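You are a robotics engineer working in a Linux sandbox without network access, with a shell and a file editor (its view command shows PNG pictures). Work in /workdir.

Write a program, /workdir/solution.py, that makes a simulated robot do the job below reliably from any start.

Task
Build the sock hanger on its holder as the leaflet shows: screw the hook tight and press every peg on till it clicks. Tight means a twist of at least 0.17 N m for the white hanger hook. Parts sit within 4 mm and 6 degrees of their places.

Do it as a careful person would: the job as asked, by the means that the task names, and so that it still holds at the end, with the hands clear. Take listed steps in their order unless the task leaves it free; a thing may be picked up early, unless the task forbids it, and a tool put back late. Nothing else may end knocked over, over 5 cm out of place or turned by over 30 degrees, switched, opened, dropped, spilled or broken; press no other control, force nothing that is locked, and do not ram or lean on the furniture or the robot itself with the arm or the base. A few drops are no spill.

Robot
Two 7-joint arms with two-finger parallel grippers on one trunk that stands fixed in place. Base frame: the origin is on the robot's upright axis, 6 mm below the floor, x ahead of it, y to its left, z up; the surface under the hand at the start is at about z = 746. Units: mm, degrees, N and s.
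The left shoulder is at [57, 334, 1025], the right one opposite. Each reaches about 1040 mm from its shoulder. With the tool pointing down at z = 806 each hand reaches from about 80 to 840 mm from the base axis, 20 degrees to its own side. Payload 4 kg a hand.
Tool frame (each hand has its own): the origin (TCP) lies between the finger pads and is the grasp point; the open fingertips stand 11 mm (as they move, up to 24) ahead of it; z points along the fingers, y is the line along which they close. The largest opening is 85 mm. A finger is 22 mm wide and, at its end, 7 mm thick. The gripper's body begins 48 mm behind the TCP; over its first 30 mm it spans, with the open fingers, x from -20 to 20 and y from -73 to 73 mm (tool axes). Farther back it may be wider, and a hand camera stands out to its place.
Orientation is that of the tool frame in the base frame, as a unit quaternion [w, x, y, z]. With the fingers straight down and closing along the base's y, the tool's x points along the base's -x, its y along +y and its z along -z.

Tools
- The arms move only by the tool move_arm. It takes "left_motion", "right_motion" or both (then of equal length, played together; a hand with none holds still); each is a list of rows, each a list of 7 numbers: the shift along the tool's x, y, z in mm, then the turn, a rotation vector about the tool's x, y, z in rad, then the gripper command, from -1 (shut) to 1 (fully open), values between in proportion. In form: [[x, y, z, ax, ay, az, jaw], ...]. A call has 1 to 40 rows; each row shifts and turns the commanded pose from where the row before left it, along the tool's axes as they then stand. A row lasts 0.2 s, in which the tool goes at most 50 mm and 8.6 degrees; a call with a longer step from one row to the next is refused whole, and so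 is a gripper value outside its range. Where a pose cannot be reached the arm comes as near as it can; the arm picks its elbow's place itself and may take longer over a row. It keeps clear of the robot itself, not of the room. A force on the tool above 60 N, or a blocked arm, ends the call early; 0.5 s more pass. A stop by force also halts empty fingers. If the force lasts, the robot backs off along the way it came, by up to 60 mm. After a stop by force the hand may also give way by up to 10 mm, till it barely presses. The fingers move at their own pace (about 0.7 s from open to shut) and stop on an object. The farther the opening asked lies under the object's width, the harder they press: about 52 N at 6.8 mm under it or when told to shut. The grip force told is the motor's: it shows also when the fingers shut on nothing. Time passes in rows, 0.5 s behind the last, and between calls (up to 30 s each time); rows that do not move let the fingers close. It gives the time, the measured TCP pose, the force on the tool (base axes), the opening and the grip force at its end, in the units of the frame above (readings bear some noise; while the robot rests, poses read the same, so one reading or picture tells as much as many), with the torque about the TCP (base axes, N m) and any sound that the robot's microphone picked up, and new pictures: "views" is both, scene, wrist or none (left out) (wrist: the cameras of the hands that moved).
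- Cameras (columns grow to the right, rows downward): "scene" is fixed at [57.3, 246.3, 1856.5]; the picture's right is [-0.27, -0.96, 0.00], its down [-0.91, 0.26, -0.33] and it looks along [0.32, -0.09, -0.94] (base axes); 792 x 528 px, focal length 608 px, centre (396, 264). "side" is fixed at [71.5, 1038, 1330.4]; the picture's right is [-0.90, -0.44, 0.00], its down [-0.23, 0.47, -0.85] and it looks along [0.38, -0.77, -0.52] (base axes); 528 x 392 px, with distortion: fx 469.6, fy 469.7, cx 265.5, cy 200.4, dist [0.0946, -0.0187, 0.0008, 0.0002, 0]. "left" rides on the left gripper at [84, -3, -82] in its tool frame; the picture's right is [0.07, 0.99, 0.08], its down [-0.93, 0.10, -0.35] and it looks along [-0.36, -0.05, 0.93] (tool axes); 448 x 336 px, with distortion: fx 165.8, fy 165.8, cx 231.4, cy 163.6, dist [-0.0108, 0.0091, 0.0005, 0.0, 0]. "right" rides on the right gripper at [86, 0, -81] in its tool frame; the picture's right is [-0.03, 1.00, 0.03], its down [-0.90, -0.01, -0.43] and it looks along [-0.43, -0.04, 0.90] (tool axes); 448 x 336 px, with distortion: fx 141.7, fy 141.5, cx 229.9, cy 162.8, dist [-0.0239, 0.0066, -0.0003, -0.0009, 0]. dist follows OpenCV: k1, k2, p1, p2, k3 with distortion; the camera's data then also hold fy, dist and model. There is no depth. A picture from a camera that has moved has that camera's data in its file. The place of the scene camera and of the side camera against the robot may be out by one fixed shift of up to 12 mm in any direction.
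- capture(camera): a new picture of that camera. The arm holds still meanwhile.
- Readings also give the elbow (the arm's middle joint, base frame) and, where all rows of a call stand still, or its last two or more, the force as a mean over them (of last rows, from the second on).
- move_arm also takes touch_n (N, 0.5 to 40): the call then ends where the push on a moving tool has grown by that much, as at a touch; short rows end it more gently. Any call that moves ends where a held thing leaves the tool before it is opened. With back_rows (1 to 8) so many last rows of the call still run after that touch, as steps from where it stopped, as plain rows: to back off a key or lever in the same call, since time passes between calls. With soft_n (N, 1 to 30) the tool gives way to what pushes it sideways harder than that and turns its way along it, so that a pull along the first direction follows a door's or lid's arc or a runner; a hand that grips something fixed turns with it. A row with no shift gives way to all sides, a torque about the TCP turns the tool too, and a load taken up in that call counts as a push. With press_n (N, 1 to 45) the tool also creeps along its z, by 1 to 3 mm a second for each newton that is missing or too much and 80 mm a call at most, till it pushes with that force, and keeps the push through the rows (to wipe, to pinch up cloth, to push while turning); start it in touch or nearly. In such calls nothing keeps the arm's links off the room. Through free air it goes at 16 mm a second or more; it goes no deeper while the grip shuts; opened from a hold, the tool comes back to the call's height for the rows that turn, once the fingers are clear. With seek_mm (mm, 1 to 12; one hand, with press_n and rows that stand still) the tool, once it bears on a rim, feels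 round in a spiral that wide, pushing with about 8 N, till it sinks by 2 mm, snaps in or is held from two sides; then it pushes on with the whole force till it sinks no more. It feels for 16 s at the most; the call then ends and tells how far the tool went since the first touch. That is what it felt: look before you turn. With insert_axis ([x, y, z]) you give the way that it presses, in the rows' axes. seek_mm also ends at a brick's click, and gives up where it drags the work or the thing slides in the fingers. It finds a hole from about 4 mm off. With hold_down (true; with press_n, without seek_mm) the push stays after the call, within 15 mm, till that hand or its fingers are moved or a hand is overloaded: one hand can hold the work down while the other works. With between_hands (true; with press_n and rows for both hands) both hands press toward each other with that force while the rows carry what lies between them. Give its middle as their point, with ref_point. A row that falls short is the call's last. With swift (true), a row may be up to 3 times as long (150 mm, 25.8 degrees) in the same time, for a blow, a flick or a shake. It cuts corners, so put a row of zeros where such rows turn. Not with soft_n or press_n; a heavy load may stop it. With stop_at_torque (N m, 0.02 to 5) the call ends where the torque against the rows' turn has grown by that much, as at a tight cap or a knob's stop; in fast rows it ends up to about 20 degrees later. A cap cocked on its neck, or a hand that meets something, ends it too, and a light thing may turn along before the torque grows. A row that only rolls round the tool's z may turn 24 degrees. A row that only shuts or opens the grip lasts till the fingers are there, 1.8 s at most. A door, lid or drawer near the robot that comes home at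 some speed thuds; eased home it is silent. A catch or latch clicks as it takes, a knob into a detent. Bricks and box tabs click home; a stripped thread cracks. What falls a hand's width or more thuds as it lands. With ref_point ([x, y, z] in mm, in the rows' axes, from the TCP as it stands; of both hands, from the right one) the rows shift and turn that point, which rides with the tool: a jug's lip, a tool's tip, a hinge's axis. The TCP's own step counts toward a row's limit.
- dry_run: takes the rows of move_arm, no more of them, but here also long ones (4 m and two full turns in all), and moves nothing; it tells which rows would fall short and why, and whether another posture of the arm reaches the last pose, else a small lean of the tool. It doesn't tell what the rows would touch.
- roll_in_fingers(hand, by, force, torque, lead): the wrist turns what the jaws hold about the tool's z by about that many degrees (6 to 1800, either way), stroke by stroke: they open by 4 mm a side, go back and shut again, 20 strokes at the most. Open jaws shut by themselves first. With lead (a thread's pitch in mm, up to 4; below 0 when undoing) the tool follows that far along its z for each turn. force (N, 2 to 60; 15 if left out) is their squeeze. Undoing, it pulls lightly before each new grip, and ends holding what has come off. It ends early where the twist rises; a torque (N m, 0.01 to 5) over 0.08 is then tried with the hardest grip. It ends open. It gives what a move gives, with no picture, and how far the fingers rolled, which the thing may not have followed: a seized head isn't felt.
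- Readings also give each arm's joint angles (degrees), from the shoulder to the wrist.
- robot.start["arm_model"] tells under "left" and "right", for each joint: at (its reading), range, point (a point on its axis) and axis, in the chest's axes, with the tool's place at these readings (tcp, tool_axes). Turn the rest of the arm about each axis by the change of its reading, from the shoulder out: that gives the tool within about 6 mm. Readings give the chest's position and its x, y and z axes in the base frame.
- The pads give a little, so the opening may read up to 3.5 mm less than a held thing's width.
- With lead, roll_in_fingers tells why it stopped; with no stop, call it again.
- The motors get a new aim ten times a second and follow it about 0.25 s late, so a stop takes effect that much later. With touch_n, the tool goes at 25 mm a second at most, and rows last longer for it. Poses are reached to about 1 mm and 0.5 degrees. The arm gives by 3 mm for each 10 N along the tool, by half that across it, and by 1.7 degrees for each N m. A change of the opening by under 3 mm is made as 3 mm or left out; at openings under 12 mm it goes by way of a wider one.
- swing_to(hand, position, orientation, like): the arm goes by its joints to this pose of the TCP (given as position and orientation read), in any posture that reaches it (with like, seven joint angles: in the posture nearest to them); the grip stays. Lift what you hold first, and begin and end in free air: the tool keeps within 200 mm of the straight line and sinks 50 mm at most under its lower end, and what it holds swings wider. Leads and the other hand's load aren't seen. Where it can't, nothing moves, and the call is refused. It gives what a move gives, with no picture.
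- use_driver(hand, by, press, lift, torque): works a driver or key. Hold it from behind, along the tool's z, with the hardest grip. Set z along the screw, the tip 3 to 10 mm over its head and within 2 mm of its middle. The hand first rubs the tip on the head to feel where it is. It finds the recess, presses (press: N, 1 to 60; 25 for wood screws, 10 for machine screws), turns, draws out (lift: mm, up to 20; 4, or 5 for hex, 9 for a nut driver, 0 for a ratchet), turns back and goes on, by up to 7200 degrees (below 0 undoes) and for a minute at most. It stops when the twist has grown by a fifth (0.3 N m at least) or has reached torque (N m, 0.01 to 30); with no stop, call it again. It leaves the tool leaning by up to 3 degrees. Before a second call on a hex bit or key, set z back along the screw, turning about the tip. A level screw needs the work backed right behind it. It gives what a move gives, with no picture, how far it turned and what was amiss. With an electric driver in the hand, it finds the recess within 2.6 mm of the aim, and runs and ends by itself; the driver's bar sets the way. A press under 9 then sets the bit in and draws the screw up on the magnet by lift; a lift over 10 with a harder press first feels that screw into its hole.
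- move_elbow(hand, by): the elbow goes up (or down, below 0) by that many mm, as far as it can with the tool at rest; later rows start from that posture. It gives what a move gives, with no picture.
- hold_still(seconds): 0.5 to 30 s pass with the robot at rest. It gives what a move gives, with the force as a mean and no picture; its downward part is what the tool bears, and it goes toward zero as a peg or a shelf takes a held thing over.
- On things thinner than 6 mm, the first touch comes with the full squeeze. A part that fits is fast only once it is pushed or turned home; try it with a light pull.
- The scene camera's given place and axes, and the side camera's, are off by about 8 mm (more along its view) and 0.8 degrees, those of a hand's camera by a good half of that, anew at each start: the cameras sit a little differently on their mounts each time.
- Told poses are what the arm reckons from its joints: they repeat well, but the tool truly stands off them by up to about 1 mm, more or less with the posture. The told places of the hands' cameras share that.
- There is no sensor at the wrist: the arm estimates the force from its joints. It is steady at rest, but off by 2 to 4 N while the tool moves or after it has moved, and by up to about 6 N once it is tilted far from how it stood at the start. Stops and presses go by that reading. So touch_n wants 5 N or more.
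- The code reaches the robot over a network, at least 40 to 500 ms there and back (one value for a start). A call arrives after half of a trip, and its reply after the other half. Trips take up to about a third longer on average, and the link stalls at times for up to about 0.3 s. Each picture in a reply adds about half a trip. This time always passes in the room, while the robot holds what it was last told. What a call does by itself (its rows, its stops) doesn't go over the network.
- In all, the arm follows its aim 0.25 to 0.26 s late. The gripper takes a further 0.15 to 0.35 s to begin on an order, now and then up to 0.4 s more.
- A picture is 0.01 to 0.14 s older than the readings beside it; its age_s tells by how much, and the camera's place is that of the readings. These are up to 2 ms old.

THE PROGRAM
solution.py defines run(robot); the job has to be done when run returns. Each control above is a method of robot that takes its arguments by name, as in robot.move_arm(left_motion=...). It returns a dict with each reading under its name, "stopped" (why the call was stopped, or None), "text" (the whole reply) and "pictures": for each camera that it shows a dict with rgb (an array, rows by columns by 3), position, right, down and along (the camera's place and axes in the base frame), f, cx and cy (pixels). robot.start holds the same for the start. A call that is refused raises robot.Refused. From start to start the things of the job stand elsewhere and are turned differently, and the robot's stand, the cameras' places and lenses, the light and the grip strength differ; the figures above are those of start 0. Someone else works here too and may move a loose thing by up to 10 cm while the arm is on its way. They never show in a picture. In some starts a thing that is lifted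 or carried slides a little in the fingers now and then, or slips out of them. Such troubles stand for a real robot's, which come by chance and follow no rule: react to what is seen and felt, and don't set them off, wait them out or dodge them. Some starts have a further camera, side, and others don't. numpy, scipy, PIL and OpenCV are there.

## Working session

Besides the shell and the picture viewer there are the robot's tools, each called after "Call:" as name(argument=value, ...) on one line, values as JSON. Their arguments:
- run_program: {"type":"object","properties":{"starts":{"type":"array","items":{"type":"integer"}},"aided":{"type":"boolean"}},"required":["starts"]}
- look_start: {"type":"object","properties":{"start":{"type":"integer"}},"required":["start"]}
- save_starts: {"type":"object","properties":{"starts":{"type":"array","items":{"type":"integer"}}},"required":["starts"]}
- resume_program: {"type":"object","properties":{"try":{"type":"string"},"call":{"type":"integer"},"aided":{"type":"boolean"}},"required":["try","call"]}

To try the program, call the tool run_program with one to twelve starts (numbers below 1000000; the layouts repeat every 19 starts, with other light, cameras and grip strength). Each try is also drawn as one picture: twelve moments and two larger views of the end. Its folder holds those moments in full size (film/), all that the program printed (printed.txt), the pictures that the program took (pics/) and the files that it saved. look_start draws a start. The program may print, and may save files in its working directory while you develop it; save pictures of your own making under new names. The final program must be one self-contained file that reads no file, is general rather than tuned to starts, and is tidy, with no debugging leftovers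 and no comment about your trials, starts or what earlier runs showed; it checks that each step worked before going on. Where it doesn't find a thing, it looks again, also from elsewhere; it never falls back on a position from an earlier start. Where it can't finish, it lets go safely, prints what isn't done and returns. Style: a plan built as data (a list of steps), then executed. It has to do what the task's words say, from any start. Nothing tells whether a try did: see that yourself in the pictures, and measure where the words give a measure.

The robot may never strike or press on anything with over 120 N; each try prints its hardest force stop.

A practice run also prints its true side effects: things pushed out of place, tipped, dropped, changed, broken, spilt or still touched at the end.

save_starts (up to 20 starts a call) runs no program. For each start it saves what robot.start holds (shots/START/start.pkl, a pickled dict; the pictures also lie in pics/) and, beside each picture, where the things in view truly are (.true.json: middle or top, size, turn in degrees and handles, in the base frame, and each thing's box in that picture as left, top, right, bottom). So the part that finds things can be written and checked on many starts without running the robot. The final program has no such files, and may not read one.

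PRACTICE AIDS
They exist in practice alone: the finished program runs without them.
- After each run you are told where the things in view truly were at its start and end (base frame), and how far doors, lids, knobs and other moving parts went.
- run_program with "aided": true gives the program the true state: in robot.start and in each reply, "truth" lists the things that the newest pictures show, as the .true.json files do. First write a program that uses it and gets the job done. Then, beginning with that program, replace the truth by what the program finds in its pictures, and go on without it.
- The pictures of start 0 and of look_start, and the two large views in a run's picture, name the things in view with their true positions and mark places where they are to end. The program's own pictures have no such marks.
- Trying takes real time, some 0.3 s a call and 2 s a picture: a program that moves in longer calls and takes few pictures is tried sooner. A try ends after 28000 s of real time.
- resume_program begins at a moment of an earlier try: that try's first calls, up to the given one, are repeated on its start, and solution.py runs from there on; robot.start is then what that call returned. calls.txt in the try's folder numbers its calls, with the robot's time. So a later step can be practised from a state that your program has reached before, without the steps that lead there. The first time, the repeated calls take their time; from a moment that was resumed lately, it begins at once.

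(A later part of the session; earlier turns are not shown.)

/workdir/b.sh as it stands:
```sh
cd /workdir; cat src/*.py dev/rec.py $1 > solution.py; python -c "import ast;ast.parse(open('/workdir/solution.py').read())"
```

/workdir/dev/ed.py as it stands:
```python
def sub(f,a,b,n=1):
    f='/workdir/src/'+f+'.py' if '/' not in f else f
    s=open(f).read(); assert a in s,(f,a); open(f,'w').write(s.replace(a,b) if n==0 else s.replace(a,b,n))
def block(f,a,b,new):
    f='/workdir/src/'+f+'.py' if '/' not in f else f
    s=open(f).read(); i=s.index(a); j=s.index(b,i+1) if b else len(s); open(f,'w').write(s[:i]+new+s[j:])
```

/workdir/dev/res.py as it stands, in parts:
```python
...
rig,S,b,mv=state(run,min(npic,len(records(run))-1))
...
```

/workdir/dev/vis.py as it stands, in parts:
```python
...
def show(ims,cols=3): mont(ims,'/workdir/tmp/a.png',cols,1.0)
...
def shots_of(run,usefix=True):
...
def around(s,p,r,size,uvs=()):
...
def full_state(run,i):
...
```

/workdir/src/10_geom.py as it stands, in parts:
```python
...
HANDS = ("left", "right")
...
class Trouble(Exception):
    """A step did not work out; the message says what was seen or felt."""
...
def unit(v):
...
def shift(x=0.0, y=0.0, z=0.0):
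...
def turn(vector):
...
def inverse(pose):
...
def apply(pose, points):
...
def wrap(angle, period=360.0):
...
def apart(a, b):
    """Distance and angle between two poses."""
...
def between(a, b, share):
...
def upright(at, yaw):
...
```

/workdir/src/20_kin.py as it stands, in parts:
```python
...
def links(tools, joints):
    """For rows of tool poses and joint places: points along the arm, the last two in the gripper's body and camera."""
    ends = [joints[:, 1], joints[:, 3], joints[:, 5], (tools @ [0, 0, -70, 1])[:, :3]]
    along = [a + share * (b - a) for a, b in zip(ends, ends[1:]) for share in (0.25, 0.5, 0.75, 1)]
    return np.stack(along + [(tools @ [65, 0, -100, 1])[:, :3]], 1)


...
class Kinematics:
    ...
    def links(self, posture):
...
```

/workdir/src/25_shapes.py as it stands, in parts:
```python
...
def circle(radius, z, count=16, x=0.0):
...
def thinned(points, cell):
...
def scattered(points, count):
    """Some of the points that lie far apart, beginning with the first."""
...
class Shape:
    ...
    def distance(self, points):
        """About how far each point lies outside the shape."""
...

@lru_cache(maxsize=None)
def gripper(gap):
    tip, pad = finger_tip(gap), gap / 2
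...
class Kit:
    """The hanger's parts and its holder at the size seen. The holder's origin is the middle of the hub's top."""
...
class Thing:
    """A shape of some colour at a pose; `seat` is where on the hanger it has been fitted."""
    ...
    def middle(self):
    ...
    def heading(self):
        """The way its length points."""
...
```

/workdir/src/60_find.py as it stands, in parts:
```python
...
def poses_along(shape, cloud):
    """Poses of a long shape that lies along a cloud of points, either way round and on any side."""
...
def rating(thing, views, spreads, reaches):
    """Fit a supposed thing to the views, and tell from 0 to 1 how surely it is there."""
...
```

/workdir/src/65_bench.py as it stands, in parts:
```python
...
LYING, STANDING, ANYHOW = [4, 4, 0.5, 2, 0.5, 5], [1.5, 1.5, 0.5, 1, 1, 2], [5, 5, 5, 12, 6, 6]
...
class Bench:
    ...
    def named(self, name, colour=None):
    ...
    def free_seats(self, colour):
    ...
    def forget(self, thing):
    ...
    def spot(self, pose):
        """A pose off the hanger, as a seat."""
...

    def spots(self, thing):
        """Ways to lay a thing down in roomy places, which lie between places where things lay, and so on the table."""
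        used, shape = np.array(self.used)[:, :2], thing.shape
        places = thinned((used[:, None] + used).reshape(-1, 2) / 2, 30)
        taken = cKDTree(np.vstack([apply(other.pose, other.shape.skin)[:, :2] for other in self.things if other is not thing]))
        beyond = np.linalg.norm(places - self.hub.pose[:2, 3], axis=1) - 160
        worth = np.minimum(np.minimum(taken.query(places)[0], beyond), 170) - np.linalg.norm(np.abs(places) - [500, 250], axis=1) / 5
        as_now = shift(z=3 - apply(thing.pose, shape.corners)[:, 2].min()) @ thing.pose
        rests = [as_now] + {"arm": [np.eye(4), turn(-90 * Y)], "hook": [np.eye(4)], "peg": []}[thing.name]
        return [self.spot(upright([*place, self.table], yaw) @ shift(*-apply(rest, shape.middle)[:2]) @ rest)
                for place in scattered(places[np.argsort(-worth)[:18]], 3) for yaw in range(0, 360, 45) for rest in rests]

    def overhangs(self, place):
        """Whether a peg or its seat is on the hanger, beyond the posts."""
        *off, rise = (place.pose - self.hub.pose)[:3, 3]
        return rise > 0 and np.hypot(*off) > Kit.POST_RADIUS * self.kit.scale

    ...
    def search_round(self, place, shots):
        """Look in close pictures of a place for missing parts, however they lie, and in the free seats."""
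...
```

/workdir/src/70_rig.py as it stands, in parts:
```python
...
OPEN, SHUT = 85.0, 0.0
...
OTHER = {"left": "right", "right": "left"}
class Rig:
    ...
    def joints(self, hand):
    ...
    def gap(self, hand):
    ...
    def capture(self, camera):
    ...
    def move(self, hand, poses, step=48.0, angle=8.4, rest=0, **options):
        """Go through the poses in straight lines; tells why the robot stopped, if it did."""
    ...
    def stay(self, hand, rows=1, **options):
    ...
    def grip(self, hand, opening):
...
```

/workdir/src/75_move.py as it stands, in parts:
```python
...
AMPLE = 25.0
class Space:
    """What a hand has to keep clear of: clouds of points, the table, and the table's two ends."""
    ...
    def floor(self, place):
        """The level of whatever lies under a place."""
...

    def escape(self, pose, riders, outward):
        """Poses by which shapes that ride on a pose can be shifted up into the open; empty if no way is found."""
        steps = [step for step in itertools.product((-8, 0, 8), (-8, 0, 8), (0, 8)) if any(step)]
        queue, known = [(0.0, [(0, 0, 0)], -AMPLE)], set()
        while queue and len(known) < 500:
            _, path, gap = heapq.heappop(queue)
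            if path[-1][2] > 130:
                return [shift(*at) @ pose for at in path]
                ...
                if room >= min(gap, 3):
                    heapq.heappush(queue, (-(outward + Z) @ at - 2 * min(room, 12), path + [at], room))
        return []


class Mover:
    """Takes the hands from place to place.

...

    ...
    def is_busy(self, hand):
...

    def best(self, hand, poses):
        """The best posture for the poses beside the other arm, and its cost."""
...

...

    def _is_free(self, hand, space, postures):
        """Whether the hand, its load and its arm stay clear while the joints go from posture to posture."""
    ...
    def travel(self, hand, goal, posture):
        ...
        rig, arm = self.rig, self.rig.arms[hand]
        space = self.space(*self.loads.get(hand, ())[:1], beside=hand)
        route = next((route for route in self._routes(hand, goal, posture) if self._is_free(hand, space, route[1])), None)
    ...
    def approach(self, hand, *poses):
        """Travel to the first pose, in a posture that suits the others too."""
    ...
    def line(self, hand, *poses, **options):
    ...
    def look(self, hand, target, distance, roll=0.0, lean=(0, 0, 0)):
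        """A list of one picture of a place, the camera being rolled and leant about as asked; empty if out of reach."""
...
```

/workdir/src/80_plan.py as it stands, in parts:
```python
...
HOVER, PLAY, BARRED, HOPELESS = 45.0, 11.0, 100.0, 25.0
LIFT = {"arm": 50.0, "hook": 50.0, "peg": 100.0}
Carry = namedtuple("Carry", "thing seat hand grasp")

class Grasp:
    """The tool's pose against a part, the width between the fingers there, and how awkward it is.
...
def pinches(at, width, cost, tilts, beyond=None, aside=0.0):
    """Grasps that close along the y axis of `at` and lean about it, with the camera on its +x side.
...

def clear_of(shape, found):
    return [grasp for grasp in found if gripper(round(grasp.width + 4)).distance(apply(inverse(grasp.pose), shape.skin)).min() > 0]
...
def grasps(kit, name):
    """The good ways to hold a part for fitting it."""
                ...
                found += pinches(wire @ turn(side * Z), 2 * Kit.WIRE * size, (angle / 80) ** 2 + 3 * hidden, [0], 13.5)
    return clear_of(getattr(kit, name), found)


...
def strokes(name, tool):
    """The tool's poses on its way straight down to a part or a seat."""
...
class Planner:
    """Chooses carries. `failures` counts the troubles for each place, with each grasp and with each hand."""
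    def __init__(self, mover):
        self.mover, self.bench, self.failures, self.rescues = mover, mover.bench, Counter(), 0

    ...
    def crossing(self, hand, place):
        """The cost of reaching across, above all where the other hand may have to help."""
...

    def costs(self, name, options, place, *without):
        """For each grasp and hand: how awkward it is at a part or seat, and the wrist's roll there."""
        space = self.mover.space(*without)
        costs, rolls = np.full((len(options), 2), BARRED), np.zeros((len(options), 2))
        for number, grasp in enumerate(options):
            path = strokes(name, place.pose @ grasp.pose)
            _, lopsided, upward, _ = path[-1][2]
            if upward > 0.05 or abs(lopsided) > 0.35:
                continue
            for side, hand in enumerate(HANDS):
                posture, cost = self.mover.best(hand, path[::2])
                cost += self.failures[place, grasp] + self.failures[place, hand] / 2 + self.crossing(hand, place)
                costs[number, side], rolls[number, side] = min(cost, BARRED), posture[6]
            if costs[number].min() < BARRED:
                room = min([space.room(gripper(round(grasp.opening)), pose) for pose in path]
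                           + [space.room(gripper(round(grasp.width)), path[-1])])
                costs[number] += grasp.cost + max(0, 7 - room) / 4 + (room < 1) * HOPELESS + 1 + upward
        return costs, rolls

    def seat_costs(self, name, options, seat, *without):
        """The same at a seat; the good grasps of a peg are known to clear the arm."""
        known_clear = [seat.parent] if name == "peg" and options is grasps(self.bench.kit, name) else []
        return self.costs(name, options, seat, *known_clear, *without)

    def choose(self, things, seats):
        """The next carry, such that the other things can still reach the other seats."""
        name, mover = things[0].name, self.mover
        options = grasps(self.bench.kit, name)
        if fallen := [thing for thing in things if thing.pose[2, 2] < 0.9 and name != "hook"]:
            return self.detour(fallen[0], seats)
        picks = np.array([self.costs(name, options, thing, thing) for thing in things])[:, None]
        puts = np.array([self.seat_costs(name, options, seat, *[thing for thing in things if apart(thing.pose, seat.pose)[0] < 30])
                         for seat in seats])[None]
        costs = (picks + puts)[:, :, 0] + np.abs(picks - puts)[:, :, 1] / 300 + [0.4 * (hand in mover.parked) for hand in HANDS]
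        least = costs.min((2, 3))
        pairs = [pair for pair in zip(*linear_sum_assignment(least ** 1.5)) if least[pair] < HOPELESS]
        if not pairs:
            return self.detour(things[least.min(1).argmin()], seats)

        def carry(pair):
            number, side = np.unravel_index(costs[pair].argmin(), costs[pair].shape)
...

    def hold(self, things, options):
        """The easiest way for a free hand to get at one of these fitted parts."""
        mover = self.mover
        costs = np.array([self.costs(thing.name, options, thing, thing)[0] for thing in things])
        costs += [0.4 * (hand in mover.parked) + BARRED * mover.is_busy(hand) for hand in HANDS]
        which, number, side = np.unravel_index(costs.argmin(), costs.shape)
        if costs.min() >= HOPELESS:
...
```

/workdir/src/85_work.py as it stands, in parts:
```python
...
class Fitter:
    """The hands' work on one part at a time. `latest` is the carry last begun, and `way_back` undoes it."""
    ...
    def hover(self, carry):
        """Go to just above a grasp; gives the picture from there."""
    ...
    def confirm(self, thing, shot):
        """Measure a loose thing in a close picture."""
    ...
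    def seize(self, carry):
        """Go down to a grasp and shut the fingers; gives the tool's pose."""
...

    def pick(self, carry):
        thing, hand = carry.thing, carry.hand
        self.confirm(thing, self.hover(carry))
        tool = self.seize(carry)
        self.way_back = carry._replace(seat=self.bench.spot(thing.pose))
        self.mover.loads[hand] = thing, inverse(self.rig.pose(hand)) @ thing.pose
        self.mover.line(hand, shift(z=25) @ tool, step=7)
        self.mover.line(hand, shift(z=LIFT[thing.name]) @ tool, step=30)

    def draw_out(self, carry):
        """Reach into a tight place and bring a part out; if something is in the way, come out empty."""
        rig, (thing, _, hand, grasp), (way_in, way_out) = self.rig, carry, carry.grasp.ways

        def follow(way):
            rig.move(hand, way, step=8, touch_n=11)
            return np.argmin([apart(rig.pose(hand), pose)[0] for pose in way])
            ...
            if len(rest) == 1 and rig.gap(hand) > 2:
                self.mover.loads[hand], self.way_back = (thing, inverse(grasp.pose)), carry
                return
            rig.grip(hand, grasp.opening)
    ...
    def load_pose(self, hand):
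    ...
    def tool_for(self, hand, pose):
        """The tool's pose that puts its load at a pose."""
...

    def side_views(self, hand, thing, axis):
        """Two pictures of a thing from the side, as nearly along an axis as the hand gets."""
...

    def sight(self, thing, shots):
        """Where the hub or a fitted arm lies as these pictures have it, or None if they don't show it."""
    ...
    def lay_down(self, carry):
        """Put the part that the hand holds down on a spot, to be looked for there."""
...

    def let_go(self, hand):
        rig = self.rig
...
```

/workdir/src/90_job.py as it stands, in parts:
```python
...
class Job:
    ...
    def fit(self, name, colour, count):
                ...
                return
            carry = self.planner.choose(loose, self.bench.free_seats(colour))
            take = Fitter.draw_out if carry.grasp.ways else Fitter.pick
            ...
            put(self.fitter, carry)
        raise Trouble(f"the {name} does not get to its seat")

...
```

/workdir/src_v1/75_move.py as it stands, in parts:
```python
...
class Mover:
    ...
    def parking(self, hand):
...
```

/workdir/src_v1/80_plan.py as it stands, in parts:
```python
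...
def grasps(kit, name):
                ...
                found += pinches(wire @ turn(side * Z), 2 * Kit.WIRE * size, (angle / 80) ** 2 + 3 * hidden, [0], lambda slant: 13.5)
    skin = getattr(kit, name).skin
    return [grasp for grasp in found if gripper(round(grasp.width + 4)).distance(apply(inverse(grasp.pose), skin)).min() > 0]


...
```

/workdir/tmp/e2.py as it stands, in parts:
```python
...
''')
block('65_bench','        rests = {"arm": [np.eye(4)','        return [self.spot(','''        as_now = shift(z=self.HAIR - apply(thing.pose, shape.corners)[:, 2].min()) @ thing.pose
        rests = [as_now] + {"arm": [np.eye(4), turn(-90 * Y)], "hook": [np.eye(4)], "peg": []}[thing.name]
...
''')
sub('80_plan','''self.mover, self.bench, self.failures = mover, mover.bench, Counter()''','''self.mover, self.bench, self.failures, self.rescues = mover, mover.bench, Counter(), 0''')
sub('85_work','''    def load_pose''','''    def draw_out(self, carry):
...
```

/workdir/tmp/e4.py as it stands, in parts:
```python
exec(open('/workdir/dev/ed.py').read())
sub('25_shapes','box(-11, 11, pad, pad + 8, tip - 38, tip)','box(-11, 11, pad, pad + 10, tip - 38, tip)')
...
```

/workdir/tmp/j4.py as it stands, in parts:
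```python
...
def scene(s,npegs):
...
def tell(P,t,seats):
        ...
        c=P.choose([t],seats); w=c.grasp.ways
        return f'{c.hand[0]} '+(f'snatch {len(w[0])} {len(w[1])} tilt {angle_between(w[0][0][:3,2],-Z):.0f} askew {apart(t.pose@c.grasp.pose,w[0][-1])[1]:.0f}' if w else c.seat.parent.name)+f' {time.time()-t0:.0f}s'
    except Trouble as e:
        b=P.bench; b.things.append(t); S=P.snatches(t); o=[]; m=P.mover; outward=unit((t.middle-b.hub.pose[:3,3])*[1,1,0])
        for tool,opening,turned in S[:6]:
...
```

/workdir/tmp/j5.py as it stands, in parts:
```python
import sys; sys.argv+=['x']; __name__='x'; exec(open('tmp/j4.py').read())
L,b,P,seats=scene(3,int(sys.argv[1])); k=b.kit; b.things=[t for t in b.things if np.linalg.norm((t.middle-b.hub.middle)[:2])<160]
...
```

```bash
cd /workdir; cat > tmp/e5.py <<'E'
exec(open('/workdir/dev/ed.py').read())
sub('20_kin','[0, 0, -70, 1]','[0, 0, -95, 1]')
block('75_move','    def best(self','    def _is_free','''    def best(self, hand, poses, alone=False):
        """The best posture for the poses beside the other arm, and its cost."""
        other = OTHER[hand]
        posture = self.rig.joints(other) if self.is_busy(other) and not alone else self.parking[other][1]
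        return self.rig.arms[hand].best(poses, self.rig.arms[other].links(tuple(posture)))

    def space(self, *without, hands=()):
        clouds = [apply(thing.pose, thing.shape.skin) for thing in self.bench.things if thing not in without]
        clouds += [apply(self.rig.pose(hand), gripper(round(self.rig.gap(hand))).skin) for hand in hands]
        return Space(clouds, self.bench.table, self.ends)

''')
sub('75_move','beside=hand)','hands=[OTHER[hand]])',0)
sub('75_move','''    def escape(self, pose, riders, outward):
        """Poses by which shapes that ride on a pose can be shifted up into the open; empty if no way is found."""
''','''    def escape(self, pose, riders):
        """Poses by which a tool and the shapes that ride on it get back and up into the open; empty if no way is found."""
        away = Z - pose[:3, 2]
''')
sub('75_move','(-(outward + Z) @ at - 2 * min(room, 12),','(np.hypot(*at[:2]) / 4 - away @ at - 2 * min(room, 12),')
block('65_bench','    def spots','    def overhangs','''    def spots(self, thing):
        """Ways to lay a thing down as it is in roomy places, which lie between places where things lay, and so on the table."""
        used = np.array(self.used)[:, :2]
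        places = thinned((used[:, None] + used).reshape(-1, 2) / 2, 30)
        taken = cKDTree(np.vstack([apply(other.pose, other.shape.skin)[:, :2] for other in self.things if other is not thing]))
        beyond = np.linalg.norm(places - self.hub.pose[:2, 3], axis=1) - 160
        worth = np.minimum(np.minimum(taken.query(places)[0], beyond), 170) - np.linalg.norm(np.abs(places) - [500, 250], axis=1) / 5
        rest = shift(*-thing.middle[:2], 2 - np.vstack(thing.solids)[:, 2].min()) @ thing.pose
        return [self.spot(upright([*place, self.table], yaw) @ rest)
                for place in scattered(places[np.argsort(-worth)[:18]], 3) for yaw in range(0, 360, 45)]

''')
block('80_plan','def clear_of','@lru_cache(maxsize=None)\ndef grasps','')
sub('80_plan','''    return clear_of(getattr(kit, name), found)
''','''    skin = getattr(kit, name).skin
    return [grasp for grasp in found if gripper(round(grasp.width + 4)).distance(apply(inverse(grasp.pose), skin)).min() > 0]
''')
block('80_plan','@lru_cache(maxsize=None)\ndef odd_grasps','POKES = ','')
sub('80_plan','Carry = namedtuple','''HANDLE = {"arm": (101, 0, 6), "hook": (0, 0, 35), "peg": (0, -12.3, -64)}
Carry = namedtuple''')
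block('80_plan','    def costs(self','    def hold(','''    def costs(self, name, options, place, *without):
        """For each grasp and hand: how awkward it is at a part or seat, and the wrist's roll there."""
        mover, alone = self.mover, isinstance(place, Seat)
        busy = [hand for hand in HANDS if mover.is_busy(hand) and not alone]
        space = mover.space(*without, hands=busy)
        costs, rolls = np.full((len(options), 2), BARRED), np.zeros((len(options), 2))
        for number, grasp in enumerate(options):
            path = strokes(name, place.pose @ grasp.pose)
            _, lopsided, upward, _ = path[-1][2]
            if upward > 0.05 or abs(lopsided) > 0.35:
                continue
            for side, hand in enumerate(HANDS):
                posture, cost = mover.best(hand, path[::2], alone)
                cost += self.failures[place, grasp] + self.failures[place, hand] / 2 + self.crossing(hand, place)
                costs[number, side], rolls[number, side] = BARRED if hand in busy else min(cost, BARRED), posture[6]
            if costs[number].min() < BARRED:
                room = min([space.room(gripper(round(grasp.opening)), pose) for pose in path]
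                           + [space.room(gripper(round(grasp.width)), path[-1])])
                costs[number] += grasp.cost + max(0, 7 - room) / 4 + (room < 1) * HOPELESS + 1 + upward
        return costs, rolls

    def carry_costs(self, name, sources, seats, *without):
        """For each source, seat, good grasp and hand: the carry's cost. A peg's good grasps are known to clear its arm."""
        options = grasps(self.bench.kit, name)
        picks = np.array([self.costs(name, options, source, source, *without) for source in sources])[:, None]
        puts = np.array([self.costs(name, options, seat, *without, *[seat.parent] * (name == "peg"),
                                    *[source for source in sources if apart(source.pose, seat.pose)[0] < 30]) for seat in seats])[None]
        return (picks + puts)[:, :, 0] + np.abs(picks - puts)[:, :, 1] / 300 + [0.4 * (hand in self.mover.parked) for hand in HANDS]

    def choose(self, things, seats):
        """The next carry, such that the other things can still reach the other seats. What is held out or has fallen goes first."""
        name, mover = things[0].name, self.mover
        urgent = ([thing for thing, _ in mover.loads.values()] + [thing for thing in things if thing.pose[2, 2] < 0.9])[:1]
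        things = urgent or things
        costs = self.carry_costs(name, things, seats, *urgent)
        least = costs.min((2, 3))
        pairs = [pair for pair in zip(*linear_sum_assignment(least ** 1.5)) if least[pair] < HOPELESS]
        if not pairs:
            return self.detour(things[least.min(1).argmin()], seats)

        def carry(pair):
            number, side = np.unravel_index(costs[pair].argmin(), costs[pair].shape)
            return Carry(things[pair[0]], seats[pair[1]], HANDS[side], grasps(self.bench.kit, name)[number])

        def turn_in_line(pair):
            """Parts on or under the hanger go first, then those of the hand that is at work, the awkward ones first."""
            thing = things[pair[0]]
            reach = np.linalg.norm(apply(thing.pose, thing.shape.core)[:, :2] - self.bench.hub.pose[:2, 3], axis=1).min()
            return min(reach, 200 if name == "arm" else 160), carry(pair).hand in mover.parked, -least[pair]

        return carry(min(pairs, key=turn_in_line))

    def snatches(self, thing):
        """Rough grasps that have room, the best first: the tool's pose, its opening, and how the fingers will turn the thing."""
        space, others, found = self.mover.space(), self.mover.space(thing), []
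        points = apply(thing.pose, [self.bench.kit.scale * np.array(HANDLE[thing.name]), *thing.shape.core])
        for point, askew in itertools.product(points, range(-60, 61, 10)):
            at = upright([*point[:2], max(point[2] - 10, others.floor(point) + 2)], thing.heading + askew)
            turned, opening = at @ turn(askew * Z) @ inverse(at) @ thing.pose, 28 + abs(askew) // 5
            if askew and others.room(thing.shape, shift(z=6) @ turned) < 0:
                continue
            cost = abs(askew) / 8 + min(np.linalg.norm(point - points[0]), 20) / 6
            for side in (0, 180):
                for grasp in pinches(at @ turn(side * Z), 12, cost, (24, 0, -20, -36, -50, -62, -70), 0, 11):
                    if space.room(gripper(opening), grasp.pose) > 0.5:
                        room = others.room(gripper(opening), grasp.pose @ shift(z=-12))
                        found.append((grasp.cost - min(room, 7) / 2, grasp.pose, opening, turned))
        return [entry[1:] for entry in sorted(found, key=lambda entry: entry[0])]

    def clearing(self, thing, hand, grasp, spots, onward=0.0):
        """The cost and the carry of laying a thing down on the best of the spots."""
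        costs = np.array([self.costs(thing.name, [grasp], spot, thing)[0][0, HANDS.index(hand)] for spot in spots]) + onward
        return costs.min(), Carry(thing, spots[costs.argmin()], hand, grasp)

    def meeting(self, thing, hand, grasp):
        """The cost and the carry of holding a thing out upright, for the other hand to take it."""
        mover, arms, found = self.mover, self.mover.rig.arms, [(BARRED, thing.pose)]
        space, fingers = mover.space(thing), gripper(round(grasp.opening))
        giver = Space([apply(grasp.pose, fingers.skin)], -np.inf, (-np.inf, np.inf))
        takes = [take for take in grasps(self.bench.kit, thing.name) if take.cost < 1.2 and
                 min(giver.room(gripper(round(take.opening)), pose) for pose in strokes(thing.name, take.pose)) > 10]
        for x, y, z, yaw in itertools.product((350, 470), (-160, 0, 160), (240, 340), range(0, 360, 30)) if takes else ():
            pose = upright((x, y, self.bench.table + z), yaw) @ shift(*-thing.shape.middle)
            tool = pose @ grasp.pose
            posture, cost = mover.best(hand, [tool, tool @ shift(z=-HOVER)])
            if cost < 2 and min(space.room(fingers, tool), space.room(thing.shape, pose)) >= AMPLE:
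                beside = arms[hand].links(tuple(posture))
                costs = [arms[OTHER[hand]].best(strokes(thing.name, pose @ take.pose)[::2], beside)[1] for take in takes]
                found.append((cost + min(costs) + np.minimum(costs, 4).mean(), pose))
        cost, pose = min(found, key=lambda entry: entry[0])
        return cost, Carry(thing, self.bench.spot(pose), hand, grasp)

    def detour(self, thing, seats):
        """A carry that brings an awkwardly lying thing to where it will lie better, or else to the other hand."""
        mover, found = self.mover, []
        if mover.loads:
            raise Trouble(f"the other hand cannot take the {thing.name} over")
        spots, snatches = self.bench.spots(thing), self.snatches(thing)
        onward = np.minimum(self.carry_costs(thing.name, spots, seats, thing).min((1, 2, 3)) / 2, 15)
        for tool, opening, turned in snatches[:30]:
            fingers = gripper(opening), np.eye(4)
            way_in = mover.space().escape(tool, [fingers])[::-1] if len(found) < 6 else []
            way_out = way_in and mover.space(thing).escape(shift(z=4) @ tool, [fingers, (thing.shape, inverse(tool) @ turned)])
            grasp = Grasp(inverse(turned) @ tool, opening - PLAY, len(found) / 2, (way_in, way_out))
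            for hand in HANDS if way_out else ():
                reach = mover.best(hand, [way_in[0], tool, way_out[-1]])[1] + self.crossing(hand, thing)
                if reach < HOPELESS:
                    cost, carry = min(self.clearing(thing, hand, grasp, spots, onward), self.meeting(thing, hand, grasp),
                                      key=lambda entry: entry[0])
                    found += [(reach + cost + grasp.cost, carry)] * int(cost < HOPELESS)
        if not found:
            self.bench.forget(thing)
            raise Trouble(f"no hand can get at the loose {thing.name}")
        return min(found, key=lambda entry: entry[0])[1]

''')
sub('80_plan','self.failures, self.rescues = mover, mover.bench, Counter(), 0','self.failures = mover, mover.bench, Counter()')
sub('80_plan','''        mover = self.mover
        costs = np.array([self.costs(thing.name, options, thing, thing)[0] for thing in things])
        costs += [0.4 * (hand in mover.parked) + BARRED * mover.is_busy(hand) for hand in HANDS]
''','''        costs = np.array([self.costs(thing.name, options, thing, thing)[0] for thing in things])
        costs += [0.4 * (hand in self.mover.parked) for hand in HANDS]
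''')
block('85_work','    def pick(self','    def draw_out','''    def pick(self, carry):
        """Take a part from where it lies, or out of the other hand."""
        rig, mover, (thing, _, hand, grasp), giver = self.rig, self.mover, carry, OTHER[carry.hand]
        self.confirm(thing, self.hover(carry))
        tool, self.way_back = self.seize(carry), carry._replace(seat=self.bench.spot(thing.pose))
        mover.loads[hand] = thing, inverse(rig.pose(hand)) @ thing.pose
        if mover.loads.pop(giver, None):
            self.way_back = self.planner.clearing(thing, hand, grasp, self.bench.spots(thing))[1]
            rig.grip(giver, rig.gap(giver) + 2 * PLAY)
            mover.line(giver, rig.aim[giver] @ shift(z=-HOVER), step=12)
        mover.line(hand, shift(z=25) @ tool, step=7)
        mover.line(hand, shift(z=LIFT[thing.name]) @ tool, step=30)

''')
sub('85_work','''                self.mover.loads[hand], self.way_back = (thing, inverse(grasp.pose)), carry
''','''                self.mover.loads[hand] = thing, inverse(grasp.pose)
                self.way_back = self.planner.clearing(thing, hand, grasp, self.bench.spots(thing))[1]
''')
sub('85_work','''    def let_go''','''    def hold_out(self, carry):
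        """Hold a part upright in the air, and see with the other hand how it sits in the fingers."""
        bench, (thing, spot, hand, _) = self.bench, carry
        tool = self.tool_for(hand, spot.pose)
        self.mover.approach(hand, tool, tool @ shift(z=-HOVER))
        thing.pose = self.load_pose(hand)
        views = bench.views(self.side_views(OTHER[hand], thing, Z, 3), thing)
        poses = [thing.pose] + poses_along(thing.shape, apply(thing.pose, thing.shape.bulk))
        tried = [Thing(thing.name, thing.shape, thing.colour, pose) for pose in poses]
        ratings = [rating(other, views, ANYHOW, [8, 6, 4, 3, 2, 1.5]) for other in tried]
        if max(ratings) < 0.5:
            raise Trouble(f"the {thing.name} is not seen in the fingers")
        thing.pose = tried[np.argmax(ratings)].pose
        self.mover.loads[hand] = thing, inverse(self.rig.pose(hand)) @ thing.pose

    def carry_out(self, carry):
        (self.draw_out if carry.grasp.ways else self.pick)(carry)
        if carry.seat.parent is not self.bench.stand:
            self.place(carry)
        elif carry.seat.pose[2, 3] > self.bench.hub.pose[2, 3] + AMPLE:
            self.hold_out(carry)
        else:
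            self.lay_down(carry)

    def let_go''')
block('85_work','    def side_views','    def sight(self','''    def side_views(self, hand, thing, axis, count=2):
        """Pictures of a thing from the side, as nearly along an axis as the hand gets."""
        home, shots = unit((self.rig.arms[hand].shoulder - thing.middle) * [1, 1, 0]), []
        self.rig.grip(hand, OPEN)
        for way in sorted(circle(1, 0, 24 // count), key=lambda way: -abs(way @ axis) - way @ home)[:6]:
            if len(shots) < count:
                shots += self.mover.look(hand, thing.middle, 240, wrap(heading(way) - heading(home)), 55 * way)
        return shots

''')
block('90_job','            carry = self.planner.choose','        raise Trouble(f"the {name} does not','''            self.fitter.carry_out(self.planner.choose(loose, self.bench.free_seats(colour)))
''')
sub('tmp/j4.py',"askew {apart(t.pose@c.grasp.pose,w[0][-1])[1]:.0f}'","askew {apart(t.pose@c.grasp.pose,w[0][-1])[1]:.0f} to {c.seat.pose[:3,3].round()}'")
block('tmp/j4.py','        b=P.bench; b.things.append(t)','IMS=[]',"        return 'FAIL'\n")
E
python tmp/e5.py; sh b.sh
cat > tmp/j6.py <<'E'
import sys; __name__='x'; exec(open('tmp/j4.py').read())
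rng=np.random.default_rng(int(sys.argv[1]))
for name in sys.argv[2:]:
  for rest in getattr(Kit(1.),name).rests:
    s=rng.integers(19); L,b,P,seats=scene(s,rng.integers(12) if name=='peg' else 0); k=b.kit; sh=getattr(k,name)
    if name=='arm':
        n=rng.integers(6); b.things.remove(b.named('arm')[n]); seats=[b.seats['teal'][n]]
    if name=='hook': seats=b.seats['plastic']
    if name=='peg': b.things.append(Thing('hook',k.hook,'plastic',b.hub.pose))
    while True:
        p=upright((rng.uniform(330,620),b.hub.pose[1,3]+rng.uniform(-350,350),b.table),rng.uniform(0,360))@shift(z=-apply(rest,sh.corners)[:,2].min())@rest
        if P.mover.space().room(sh,shift(z=2)@p)>20: break
    t=Thing(name,sh,'pink',p); b.things.append(t); print(name,s,rest[2,:3],tell(P,t,seats),flush=True)
E
export OMP_NUM_THREADS=1; (timeout 560 python tmp/j6.py 0 peg > tmp/o0.txt 2>&1 &  timeout 560 python tmp/j6.py 1 arm hook > tmp/o1.txt 2>&1; wait); cat tmp/o0.txt tmp/o1.txt | cut -c1-320
```

```text
peg 16 [-0.99 -0.    0.14] r snatch 19 19 tilt 0 askew 0 to [ 344.  160. 1115.] 13s
peg 3 [ 0.   -0.98  0.18] l arm 1s
peg 12 [ 0.99 -0.    0.14] r arm 2s
peg 16 [0. 1. 0.] r arm 1s
peg 0 [0. 0. 1.] l arm 1s
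peg 18 [-0.79 -0.6   0.11] l snatch 19 19 tilt 0 askew 0 to [ 355. -157. 1015.] 12s
peg 10 [ 0.79 -0.6   0.11] l snatch 19 19 tilt 0 askew 0 to [ 345.   -3. 1028.] 14s
arm 8 [-0.03 -1.    0.  ] r snatch 19 19 tilt 0 askew 0 to [295. 128. 969.] 11s
arm 4 [-0.01 -0.   -1.  ] l snatch 19 19 tilt 50 askew 0 to [ 282. -160. 1065.] 13s
arm 12 [-0.03  1.    0.  ] l snatch 19 19 tilt 20 askew 0 to [ 297. -129.  960.] 10s
arm 15 [0. 0. 1.] l hub 1s
arm 9 [ 1. -0.  0.] l hub 1s
hook 5 [-0.99  0.09 -0.08] r hub 3s
hook 10 [ 0.05 -0.95 -0.3 ] l snatch 19 19 tilt 0 askew 10 to [ 350. -160.  929.] 21s
hook 14 [ 0.99  0.09 -0.08] l hub 2s
hook 14 [ 0.05  0.95 -0.3 ] l snatch 19 19 tilt 20 askew 0 to [350.  -0. 931.] 21s
hook 15 [0. 0. 1.] r hub 3s
hook 16 [-0.81 -0.57 -0.14] l snatch 19 19 tilt 0 askew 0 to [ 470. -160.  916.] 18s
hook 10 [-0.33 -0.91 -0.27] l snatch 19 19 tilt 0 askew 0 to [ 350. -160.  929.] 21s
hook 11 [ 0.41 -0.88 -0.25] l snatch 19 19 tilt 0 askew 0 to [ 350. -160. 1023.] 18s
hook 5 [ 0.81 -0.57 -0.14] r snatch 19 19 tilt 0 askew 0 to [350. 160. 924.] 23s
hook 4 [ 0.81  0.57 -0.14] l snatch 19 19 tilt 0 askew 0 to [350.   0. 920.] 20s
hook 18 [ 0.41  0.88 -0.25] l snatch 19 19 tilt 0 askew 0 to [ 350. -160.  917.] 19s
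hook 10 [-0.33  0.91 -0.27] l snatch 19 19 tilt 0 askew 0 to [ 350. -160. 1029.] 21s
hook 2 [-0.81  0.57 -0.14] l snatch 19 19 tilt 0 askew 0 to [ 350. -160. 1025.] 20s
```

```bash
cd /workdir
cat > tmp/x2.py <<'E'
_place=Fitter.place; RNG=np.random.default_rng(SEED if 'SEED' in globals() else 1)
def place_(self,c):
    if JOB.attempt: return _place(self,c)
    rig,h=self.rig,c.hand; goal=strokes(c.thing.name,self.tool_for(h,c.seat.pose))[0]
    for _ in range(9):
        u=RNG.uniform(0,1.15); p=between(rig.aim[h],goal,min(u,1)); p[2,3]=goal[2,3] if u>1 else max(p[2,3],self.bench.table+RNG.uniform(200,330))
        if self.mover.space(c.thing).room(c.thing.shape,p@self.mover.loads[h][1])>15 and self.mover.best(h,[p])[1]<3: break
    self.mover.approach(h,p); rig.grip(h,45); rig.stay(h,6); rig.grip(h,SHUT); rig.capture(h)
    raise Trouble(f'FORCED DROP {u:.2f}')
Fitter.place=place_
E
python dev/res.py 024_start29 'press on inner peg 1' tmp/x2.py
```

```text
call 335 ['335', '797.4', 's', 'capture']
```

Call:
resume_program(try="024_start29", call=335, aided=true)

```text
start 29: the program ran to its end; ended at 1178 s after 93 calls; force stops 0; side effects: none; picture: runs/025_start29/film.png
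truly, at the start (base frame, mm): teal hanger arm middle [358.0, 122.0, 756.0], turned 68.0 degrees; teal hanger arm middle [370.0, 249.0, 756.0], turned 3.0 degrees; teal hanger arm middle [414.0, 313.0, 756.0], turned 0.0 degrees; teal hanger arm middle [493.0, 158.0, 756.0], turned -3.0 degrees; teal hanger arm middle [546.0, 242.0, 756.0], turned -5.0 degrees; teal hanger arm middle [370.0, 381.0, 756.0], turned 10.0 degrees; white hanger hook middle [515.0, 441.0, 777.0], turned 69.0 degrees; pink sock peg middle [382.0, -239.0, 792.0], turned -101.0 degrees; pink sock peg middle [581.0, -188.0, 792.0], turned -76.0 degrees; pink sock peg middle [422.0, -301.0, 792.0], turned -101.0 degrees; pink sock peg middle [594.0, -239.0, 792.0], turned -76.0 degrees; pink sock peg middle [531.0, -201.0, 792.0], turned -76.0 degrees; pink sock peg middle [607.0, -290.0, 792.0], turned -76.0 degrees; yellow sock peg middle [393.0, -188.0, 792.0], turned -102.0 degrees; yellow sock peg middle [444.0, -199.0, 792.0], turned -102.0 degrees; yellow sock peg middle [433.0, -250.0, 792.0], turned -102.0 degrees
truly, at the end (base frame, mm): teal hanger arm middle [422.0, 45.0, 848.0], turned 151.0 degrees; teal hanger arm middle [497.0, 89.0, 848.0], turned 89.0 degrees; teal hanger arm middle [423.0, -39.0, 848.0], turned -149.0 degrees; teal hanger arm middle [570.0, -38.0, 848.0], turned -31.0 degrees; teal hanger arm middle [570.0, 46.0, 848.0], turned 29.0 degrees; teal hanger arm middle [496.0, -80.0, 848.0], turned -90.0 degrees; white hanger hook middle [496.0, 4.0, 915.0], turned 90.0 degrees; pink sock peg middle [382.0, -239.0, 792.0], turned -101.0 degrees; pink sock peg middle [581.0, -188.0, 792.0], turned -76.0 degrees; pink sock peg middle [422.0, -301.0, 792.0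], turned -101.0 degrees; pink sock peg middle [594.0, -239.0, 792.0], turned -76.0 degrees; pink sock peg middle [531.0, -201.0, 792.0], turned -76.0 degrees; pink sock peg middle [318.0, -99.0, 754.0], turned 37.0 degrees; yellow sock peg middle [393.0, -187.0, 792.0], turned -102.0 degrees; yellow sock peg middle [444.0, -199.0, 792.0], turned -102.0 degrees; yellow sock peg middle [433.0, -250.0, 792.0], turned -102.0 degrees
Could not press on inner peg 1 yet: FORCED DROP 0.59
Could not press on inner peg 1 yet: no hand can get at the loose peg
Could not press on inner peg 1 yet: no hand can get at the loose peg
Could not press on inner peg 1 yet: no hand can get at the loose peg
Could not press on inner peg 1 yet: no hand can get at the loose peg
Not done: press on inner peg 1; press on inner peg 2; press on inner peg 3; press on inner peg 4; press on inner peg 5; press on i
```

```bash
cd /workdir; grep "search_round\|pic.*place_" runs/025_start29/out.txt | cut -c1-200; cat > tmp/n2.py <<'E'
exec(open('dev/vis.py').read())
rig,S=shots_of('025_start29'); ims=[]
for i in range(2,10):
  s=S[i]; t=[t for t in s.rec['truth'] if 'peg' in t['name'] and t.get('tilt',0)>20]
  if t: ims.append(around(s,np.array(t[0]['centre']),70,300)); last=t[0]
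show(ims,4); print(last)
E
OMP_NUM_THREADS=1 python tmp/n2.py
```

```text
  pic 2 place_
 > search_round [491.1, -141.9, 835.0] [('peg', 'pink', 1)] peg true[-0.7, -0.7, -0.7] -0 t0 False
 > search_round [339.4, -99.0, 753.3] [] peg true[-0.8, 0.0, -0.2] 14 t85 False
 > search_round [317.9, -99.1, 754.8] [] peg true[-0.3, 0.1, -0.0] 9 t85 False
 > search_round [318.1, -99.1, 754.3] [] peg true[-0.1, 0.1, 0.2] 5 t85 False
 > search_round [318.2, -99.0, 754.1] [] peg true[-0.3, 0.2, -0.3] 2 t85 False
{'name': 'pink sock peg', 'centre': [318.0, -99.0, 754.0], 'size': [21.0, 24.0, 88.0], 'yaw': 37.0, 'tilt': 85, 'foot_top_z': [739.0, 769.0]}
```

View /workdir/tmp/a.png

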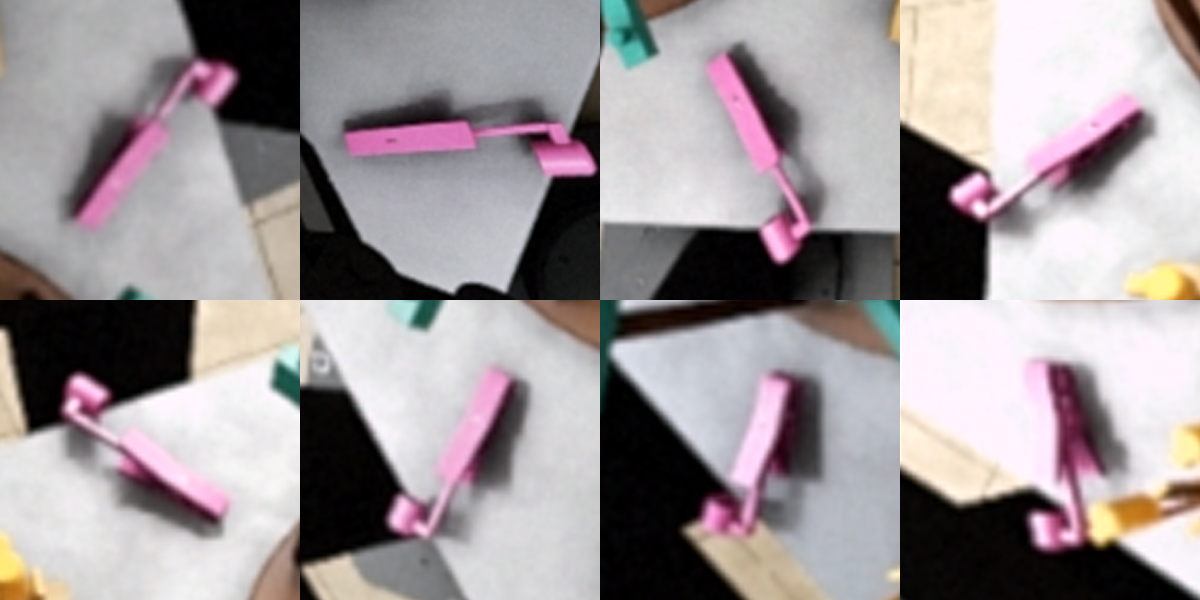

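```bash
cd /workdir; cat > tmp/n2.py <<'E'
exec(open('dev/vis.py').read())
import re
txt=open('runs/024_start29/out.txt').read(); n=len(re.findall(r'^  pic ',txt[:txt.index('STEP press on inner peg 1')],re.M))
rig,S,b,m=full_state('024_start29',n); P=Planner(m); _,S2=shots_of('025_start29')
b.things.remove(min(b.named('peg'),key=lambda p:np.linalg.norm(p.middle[:2]-[607,-290])))
b.search_round(np.array([318,-99,754.]),S2[-4:]); t=b.things[-1]; print(t.pose,b.table)
Sn=P.snatches(t); print(len(Sn))
for tool,opening,turned in Sn[:4]:
    f=(gripper(opening),np.eye(4)); a=m.space().escape(tool,[f]); o=m.space(t).escape(shift(z=4)@tool,[f,(t.shape,inverse(tool)@turned)])
    g=Grasp(inverse(turned)@tool,opening-PLAY,0)
    print(tool[:3,3],len(a),len(o),[(m.best(h,[tool])[1],P.meeting(t,h,g)[0],P.clearing(t,h,g,b.spots(t))[0]) for h in HANDS])
c=P.detour(t,b.free_seats('pink')); print(c.hand,c.seat.pose)
E
OMP_NUM_THREADS=1 python tmp/n2.py
```

```text
[[   0.06   -0.6    -0.8   279.57]
 [   0.04    0.8    -0.6  -121.18]
 [   1.      0.      0.08  757.73]
 [   0.      0.      0.      1.  ]] 745.0072621662923
817
[338.68 -91.9  773.79] 19 19 [(np.float64(0.0), np.float64(2.4009334748700883), np.float64(0.06030737921409146)), (np.float64(1.3892198713918618), np.float64(2.4103751483263736), np.float64(1.1303906486114088))]
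[332.72 -96.38 773.29] 19 19 [(np.float64(0.551378654189691), np.float64(3.49077573876881), np.float64(0.19098300562505244)), (np.float64(inf), np.float64(3.2024775448785316), np.float64(1.3032315623236785))]
[337.18 -93.03 773.86] 19 19 [(np.float64(0.0), np.float64(6.680358131783853), np.float64(0.08645454235739902)), (np.float64(inf), np.float64(7.493687067871344), np.float64(1.1565378117547163))]
[342.18 -93.56 773.79] 19 19 [(np.float64(0.0), np.float64(2.3578887307692704), np.float64(0.06030737921409146)), (np.float64(1.3778152288588104), np.float64(2.3566017221878353), np.float64(1.1303906486114088))]Traceback (most recent call last):
  File "/workdir/tmp/n2.py", line 12, in <module>
    c=P.detour(t,b.free_seats('pink')); print(c.hand,c.seat.pose)
  File "/workdir/src/80_plan.py", line 191, in detour
    raise Trouble(f"no hand can get at the loose {thing.name}")
Trouble: no hand can get at the loose peg
```

```bash
cd /workdir; sed -i '/^Sn=P.snatches/,$d' tmp/n2.py; cat >> tmp/n2.py <<'E'
tool,opening,turned=P.snatches(t)[0]
f=(gripper(opening),np.eye(4)); a=m.space().escape(tool,[f]); o=m.space(t).escape(shift(z=4)@tool,[f,(t.shape,inverse(tool)@turned)])
print(a[-1][:3,3],o[-1][:3,3],[m.best('left',[p]) for p in (a[-1],tool,o[-1])])
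print(P.carry_costs('peg',b.spots(t),b.free_seats('pink'),t).min((1,2,3)))
E
OMP_NUM_THREADS=1 python tmp/n2.py | tail -5; sed -n '/def _solve/,/rot = rot @ spin(Z/p' src/20_kin.py
```

```text
 [   0.04    0.8    -0.6  -121.18]
 [   1.      0.      0.08  757.73]
 [   0.      0.      0.      1.  ]] 745.0072621662923
[ 226.68 -203.9   909.79] [ 202.68 -227.9   913.79] [(array([109.41,  61.06,  70.78,  64.8 , -35.83,  86.21, -88.75]), np.float64(inf)), (array([  68.07,   48.82,    0.  ,   90.15,   25.79,   49.4 , -123.4 ]), np.float64(0.0)), (array([108.89,  62.22,  69.27,  57.94, -35.89,  90.19, -93.56]), np.float64(inf))]
[  4.31   6.91   4.13   5.62   4.77   2.73   3.73   7.79   4.02  32.01  33.12   4.25   2.83   2.99  35.2   36.13   6.1    3.11   4.16   4.11   3.71   2.82   3.3  100.06]
    def _solve(self, wrists, axes):
        span = np.linalg.norm(wrists, axis=1)
        cos_bend = (span ** 2 - self.upper ** 2 - self.fore ** 2) / (2 * self.upper * self.fore)
        bend = np.arccos(np.clip(cos_bend, -1, 1))
        lean = np.arctan2(self.fore * np.sin(bend), self.upper + self.fore * np.cos(bend))[:, None]
        line = unit(wrists)
        side = unit(np.cross(Z, line))
        swivel = np.radians(self.SWIVELS)[:, None]
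        upper = np.cos(lean) * line + np.sin(lean) * (np.cos(swivel) * np.cross(line, side) + np.sin(swivel) * side)
        back = np.where((upper[:, :2] * line[:, :2]).sum(1) < 0, -1.0, 1.0)
        q = np.zeros((len(wrists), 7))
        q[:, 0] = heading((back[:, None] * upper).T)
        q[:, 1] = back * np.degrees(np.arccos(np.clip(upper[:, 2], -1, 1)))
        rot = spin(Z, q[:, 0]) @ spin(Y, q[:, 1])
        q[:, 2] = heading(np.einsum("nji,nj->in", rot, wrists))
        q[:, 3] = np.degrees(bend)
        rot = rot @ spin(Z, q[:, 2]) @ spin(Y, q[:, 3])
```

```bash
cd /workdir; cat > tmp/e6.py <<'E'
exec(open('/workdir/dev/ed.py').read())
block('75_move','    def escape','class Mover','''    def escape(self, pose, riders):
        """Poses by which a tool and the shapes that ride on it get back and up into the open; empty if no way is found."""
        def room(at):
            return min(self.room(shape, shift(*at) @ pose @ offset, -5) for shape, offset in riders)

        steps = [step for step in itertools.product((-8, 0, 8), (-8, 0, 8), (0, 8)) if any(step)]
        queue, known, away = [(0.0, [(0, 0, 0)], room((0, 0, 0)))], {(0, 0, 0)}, Z - pose[:3, 2]
        while queue and len(known) < 500:
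            _, path, before = heapq.heappop(queue)
            if all(room(path[-1] + rise * Z) > 12 for rise in range(0, 200, 20)):
                return [shift(*at) @ pose for at in path + [path[-1] + 30 * Z]]
            for at in {tuple(np.add(path[-1], step)) for step in steps} - known:
                known.add(at)
                if (gap := room(at)) >= min(before, 3):
                    heapq.heappush(queue, (np.hypot(*at[:2]) / 4 - away @ at - 2 * min(gap, 12), path + [at], gap))
        return []


''')
sub('85_work','rig.move(hand, way, step=8, touch_n=11)','rig.move(hand, way, step=8, rest=2, touch_n=11)')
E
python tmp/e6.py; sed -i '/^tool,opening/,$d' tmp/n2.py; cat >> tmp/n2.py <<'E'
c=P.detour(t,b.free_seats('pink')); print(c.hand,c.seat.pose,[w[0][:3,3] for w in c.grasp.ways])
E
export OMP_NUM_THREADS=1; (python tmp/n2.py | tail -4 & timeout 560 python tmp/j4.py 0 7; wait); python dev/res.py 024_start29 'press on inner peg 1' tmp/x2.py
```

```text
left [[ -0.01   0.99   0.14 541.25]
 [ -0.08  -0.14   0.99 383.82]
 [  1.     0.     0.08 760.04]
 [  0.     0.     0.     1.  ]] [array([330.68, -99.9 , 835.79]), array([338.68, -91.9 , 777.79])]
hook17 l snatch 7 3 tilt 0 askew 0 to [598. 170. 786.] 25s
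16 7 r 82 l snatch 5 7 tilt 50 askew 0 to [537. 452. 748.] 39s
10 11 r 63 FAIL
18 11 r 75 FAIL
13 10 r 81 FAIL
6 3 r 43 FAIL
13 2 r 64 r snatch 5 10 tilt 36 askew 10 to [444. 111. 757.] 34s
3 10 r 47 FAIL
call 335 ['335', '797.4', 's', 'capture']
```

Call:
resume_program(try="024_start29", call=335, aided=true)

```text
start 29: the program ran to its end; ended at 1828 s after 339 calls; force stops 0; side effects: none; picture: runs/026_start29/film.png
truly, at the start (base frame, mm): teal hanger arm middle [358.0, 122.0, 756.0], turned 68.0 degrees; teal hanger arm middle [370.0, 249.0, 756.0], turned 3.0 degrees; teal hanger arm middle [414.0, 313.0, 756.0], turned 0.0 degrees; teal hanger arm middle [493.0, 158.0, 756.0], turned -3.0 degrees; teal hanger arm middle [546.0, 242.0, 756.0], turned -5.0 degrees; teal hanger arm middle [370.0, 381.0, 756.0], turned 10.0 degrees; white hanger hook middle [515.0, 441.0, 777.0], turned 69.0 degrees; pink sock peg middle [382.0, -239.0, 792.0], turned -101.0 degrees; pink sock peg middle [581.0, -188.0, 792.0], turned -76.0 degrees; pink sock peg middle [422.0, -301.0, 792.0], turned -101.0 degrees; pink sock peg middle [594.0, -239.0, 792.0], turned -76.0 degrees; pink sock peg middle [531.0, -201.0, 792.0], turned -76.0 degrees; pink sock peg middle [607.0, -290.0, 792.0], turned -76.0 degrees; yellow sock peg middle [393.0, -188.0, 792.0], turned -102.0 degrees; yellow sock peg middle [444.0, -199.0, 792.0], turned -102.0 degrees; yellow sock peg middle [433.0, -250.0, 792.0], turned -102.0 degrees
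truly, at the end (base frame, mm): teal hanger arm middle [422.0, 45.0, 848.0], turned 152.0 degrees; teal hanger arm middle [497.0, 90.0, 848.0], turned 90.0 degrees; teal hanger arm middle [423.0, -39.0, 848.0], turned -149.0 degrees; teal hanger arm middle [570.0, -38.0, 848.0], turned -31.0 degrees; teal hanger arm middle [570.0, 46.0, 848.0], turned 29.0 degrees; teal hanger arm middle [496.0, -80.0, 848.0], turned -91.0 degrees; white hanger hook middle [497.0, 5.0, 915.0], turned 90.0 degrees; pink sock peg middle [391.0, 287.0, 754.0], turned 40.0 degrees; pink sock peg middle [581.0, -188.0, 792.0], turned -76.0 degrees; pink sock peg middle [422.0, -301.0, 792.0], turned -101.0 degrees; pink sock peg middle [594.0, -239.0, 792.0], turned -76.0 degrees; pink sock peg middle [415.0, 55.0, 822.0], turned 148.0 degrees; pink sock peg middle [503.0, 100.0, 822.0], turned 87.0 degrees; yellow sock peg middle [393.0, -187.0, 792.0], turned -102.0 degrees; yellow sock peg middle [444.0, -199.0, 792.0], turned -102.0 degrees; yellow sock peg middle [433.0, -250.0, 792.0], turned -102.0 degrees
Could not press on inner peg 1 yet: FORCED DROP 0.59
Could not press on inner peg 2 yet: FORCED DROP 0.17
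Could not press on inner peg 2 yet: it found no way there; nothing moved
Could not press on inner peg 3 yet: FORCED DROP 0.36
Could not press on inner peg 3 yet: it found no way there; nothing moved
Could not press on inner peg 3 yet: not found: 1 peg
Could not press on inner peg 3 yet: not found: 1 peg
Could not press on inner peg 3 yet: not found: 1 peg
Not done: press on inner peg 3; press on inner peg 4; press on inner peg 5; press on inner peg 6; square the hanger for the outer
```

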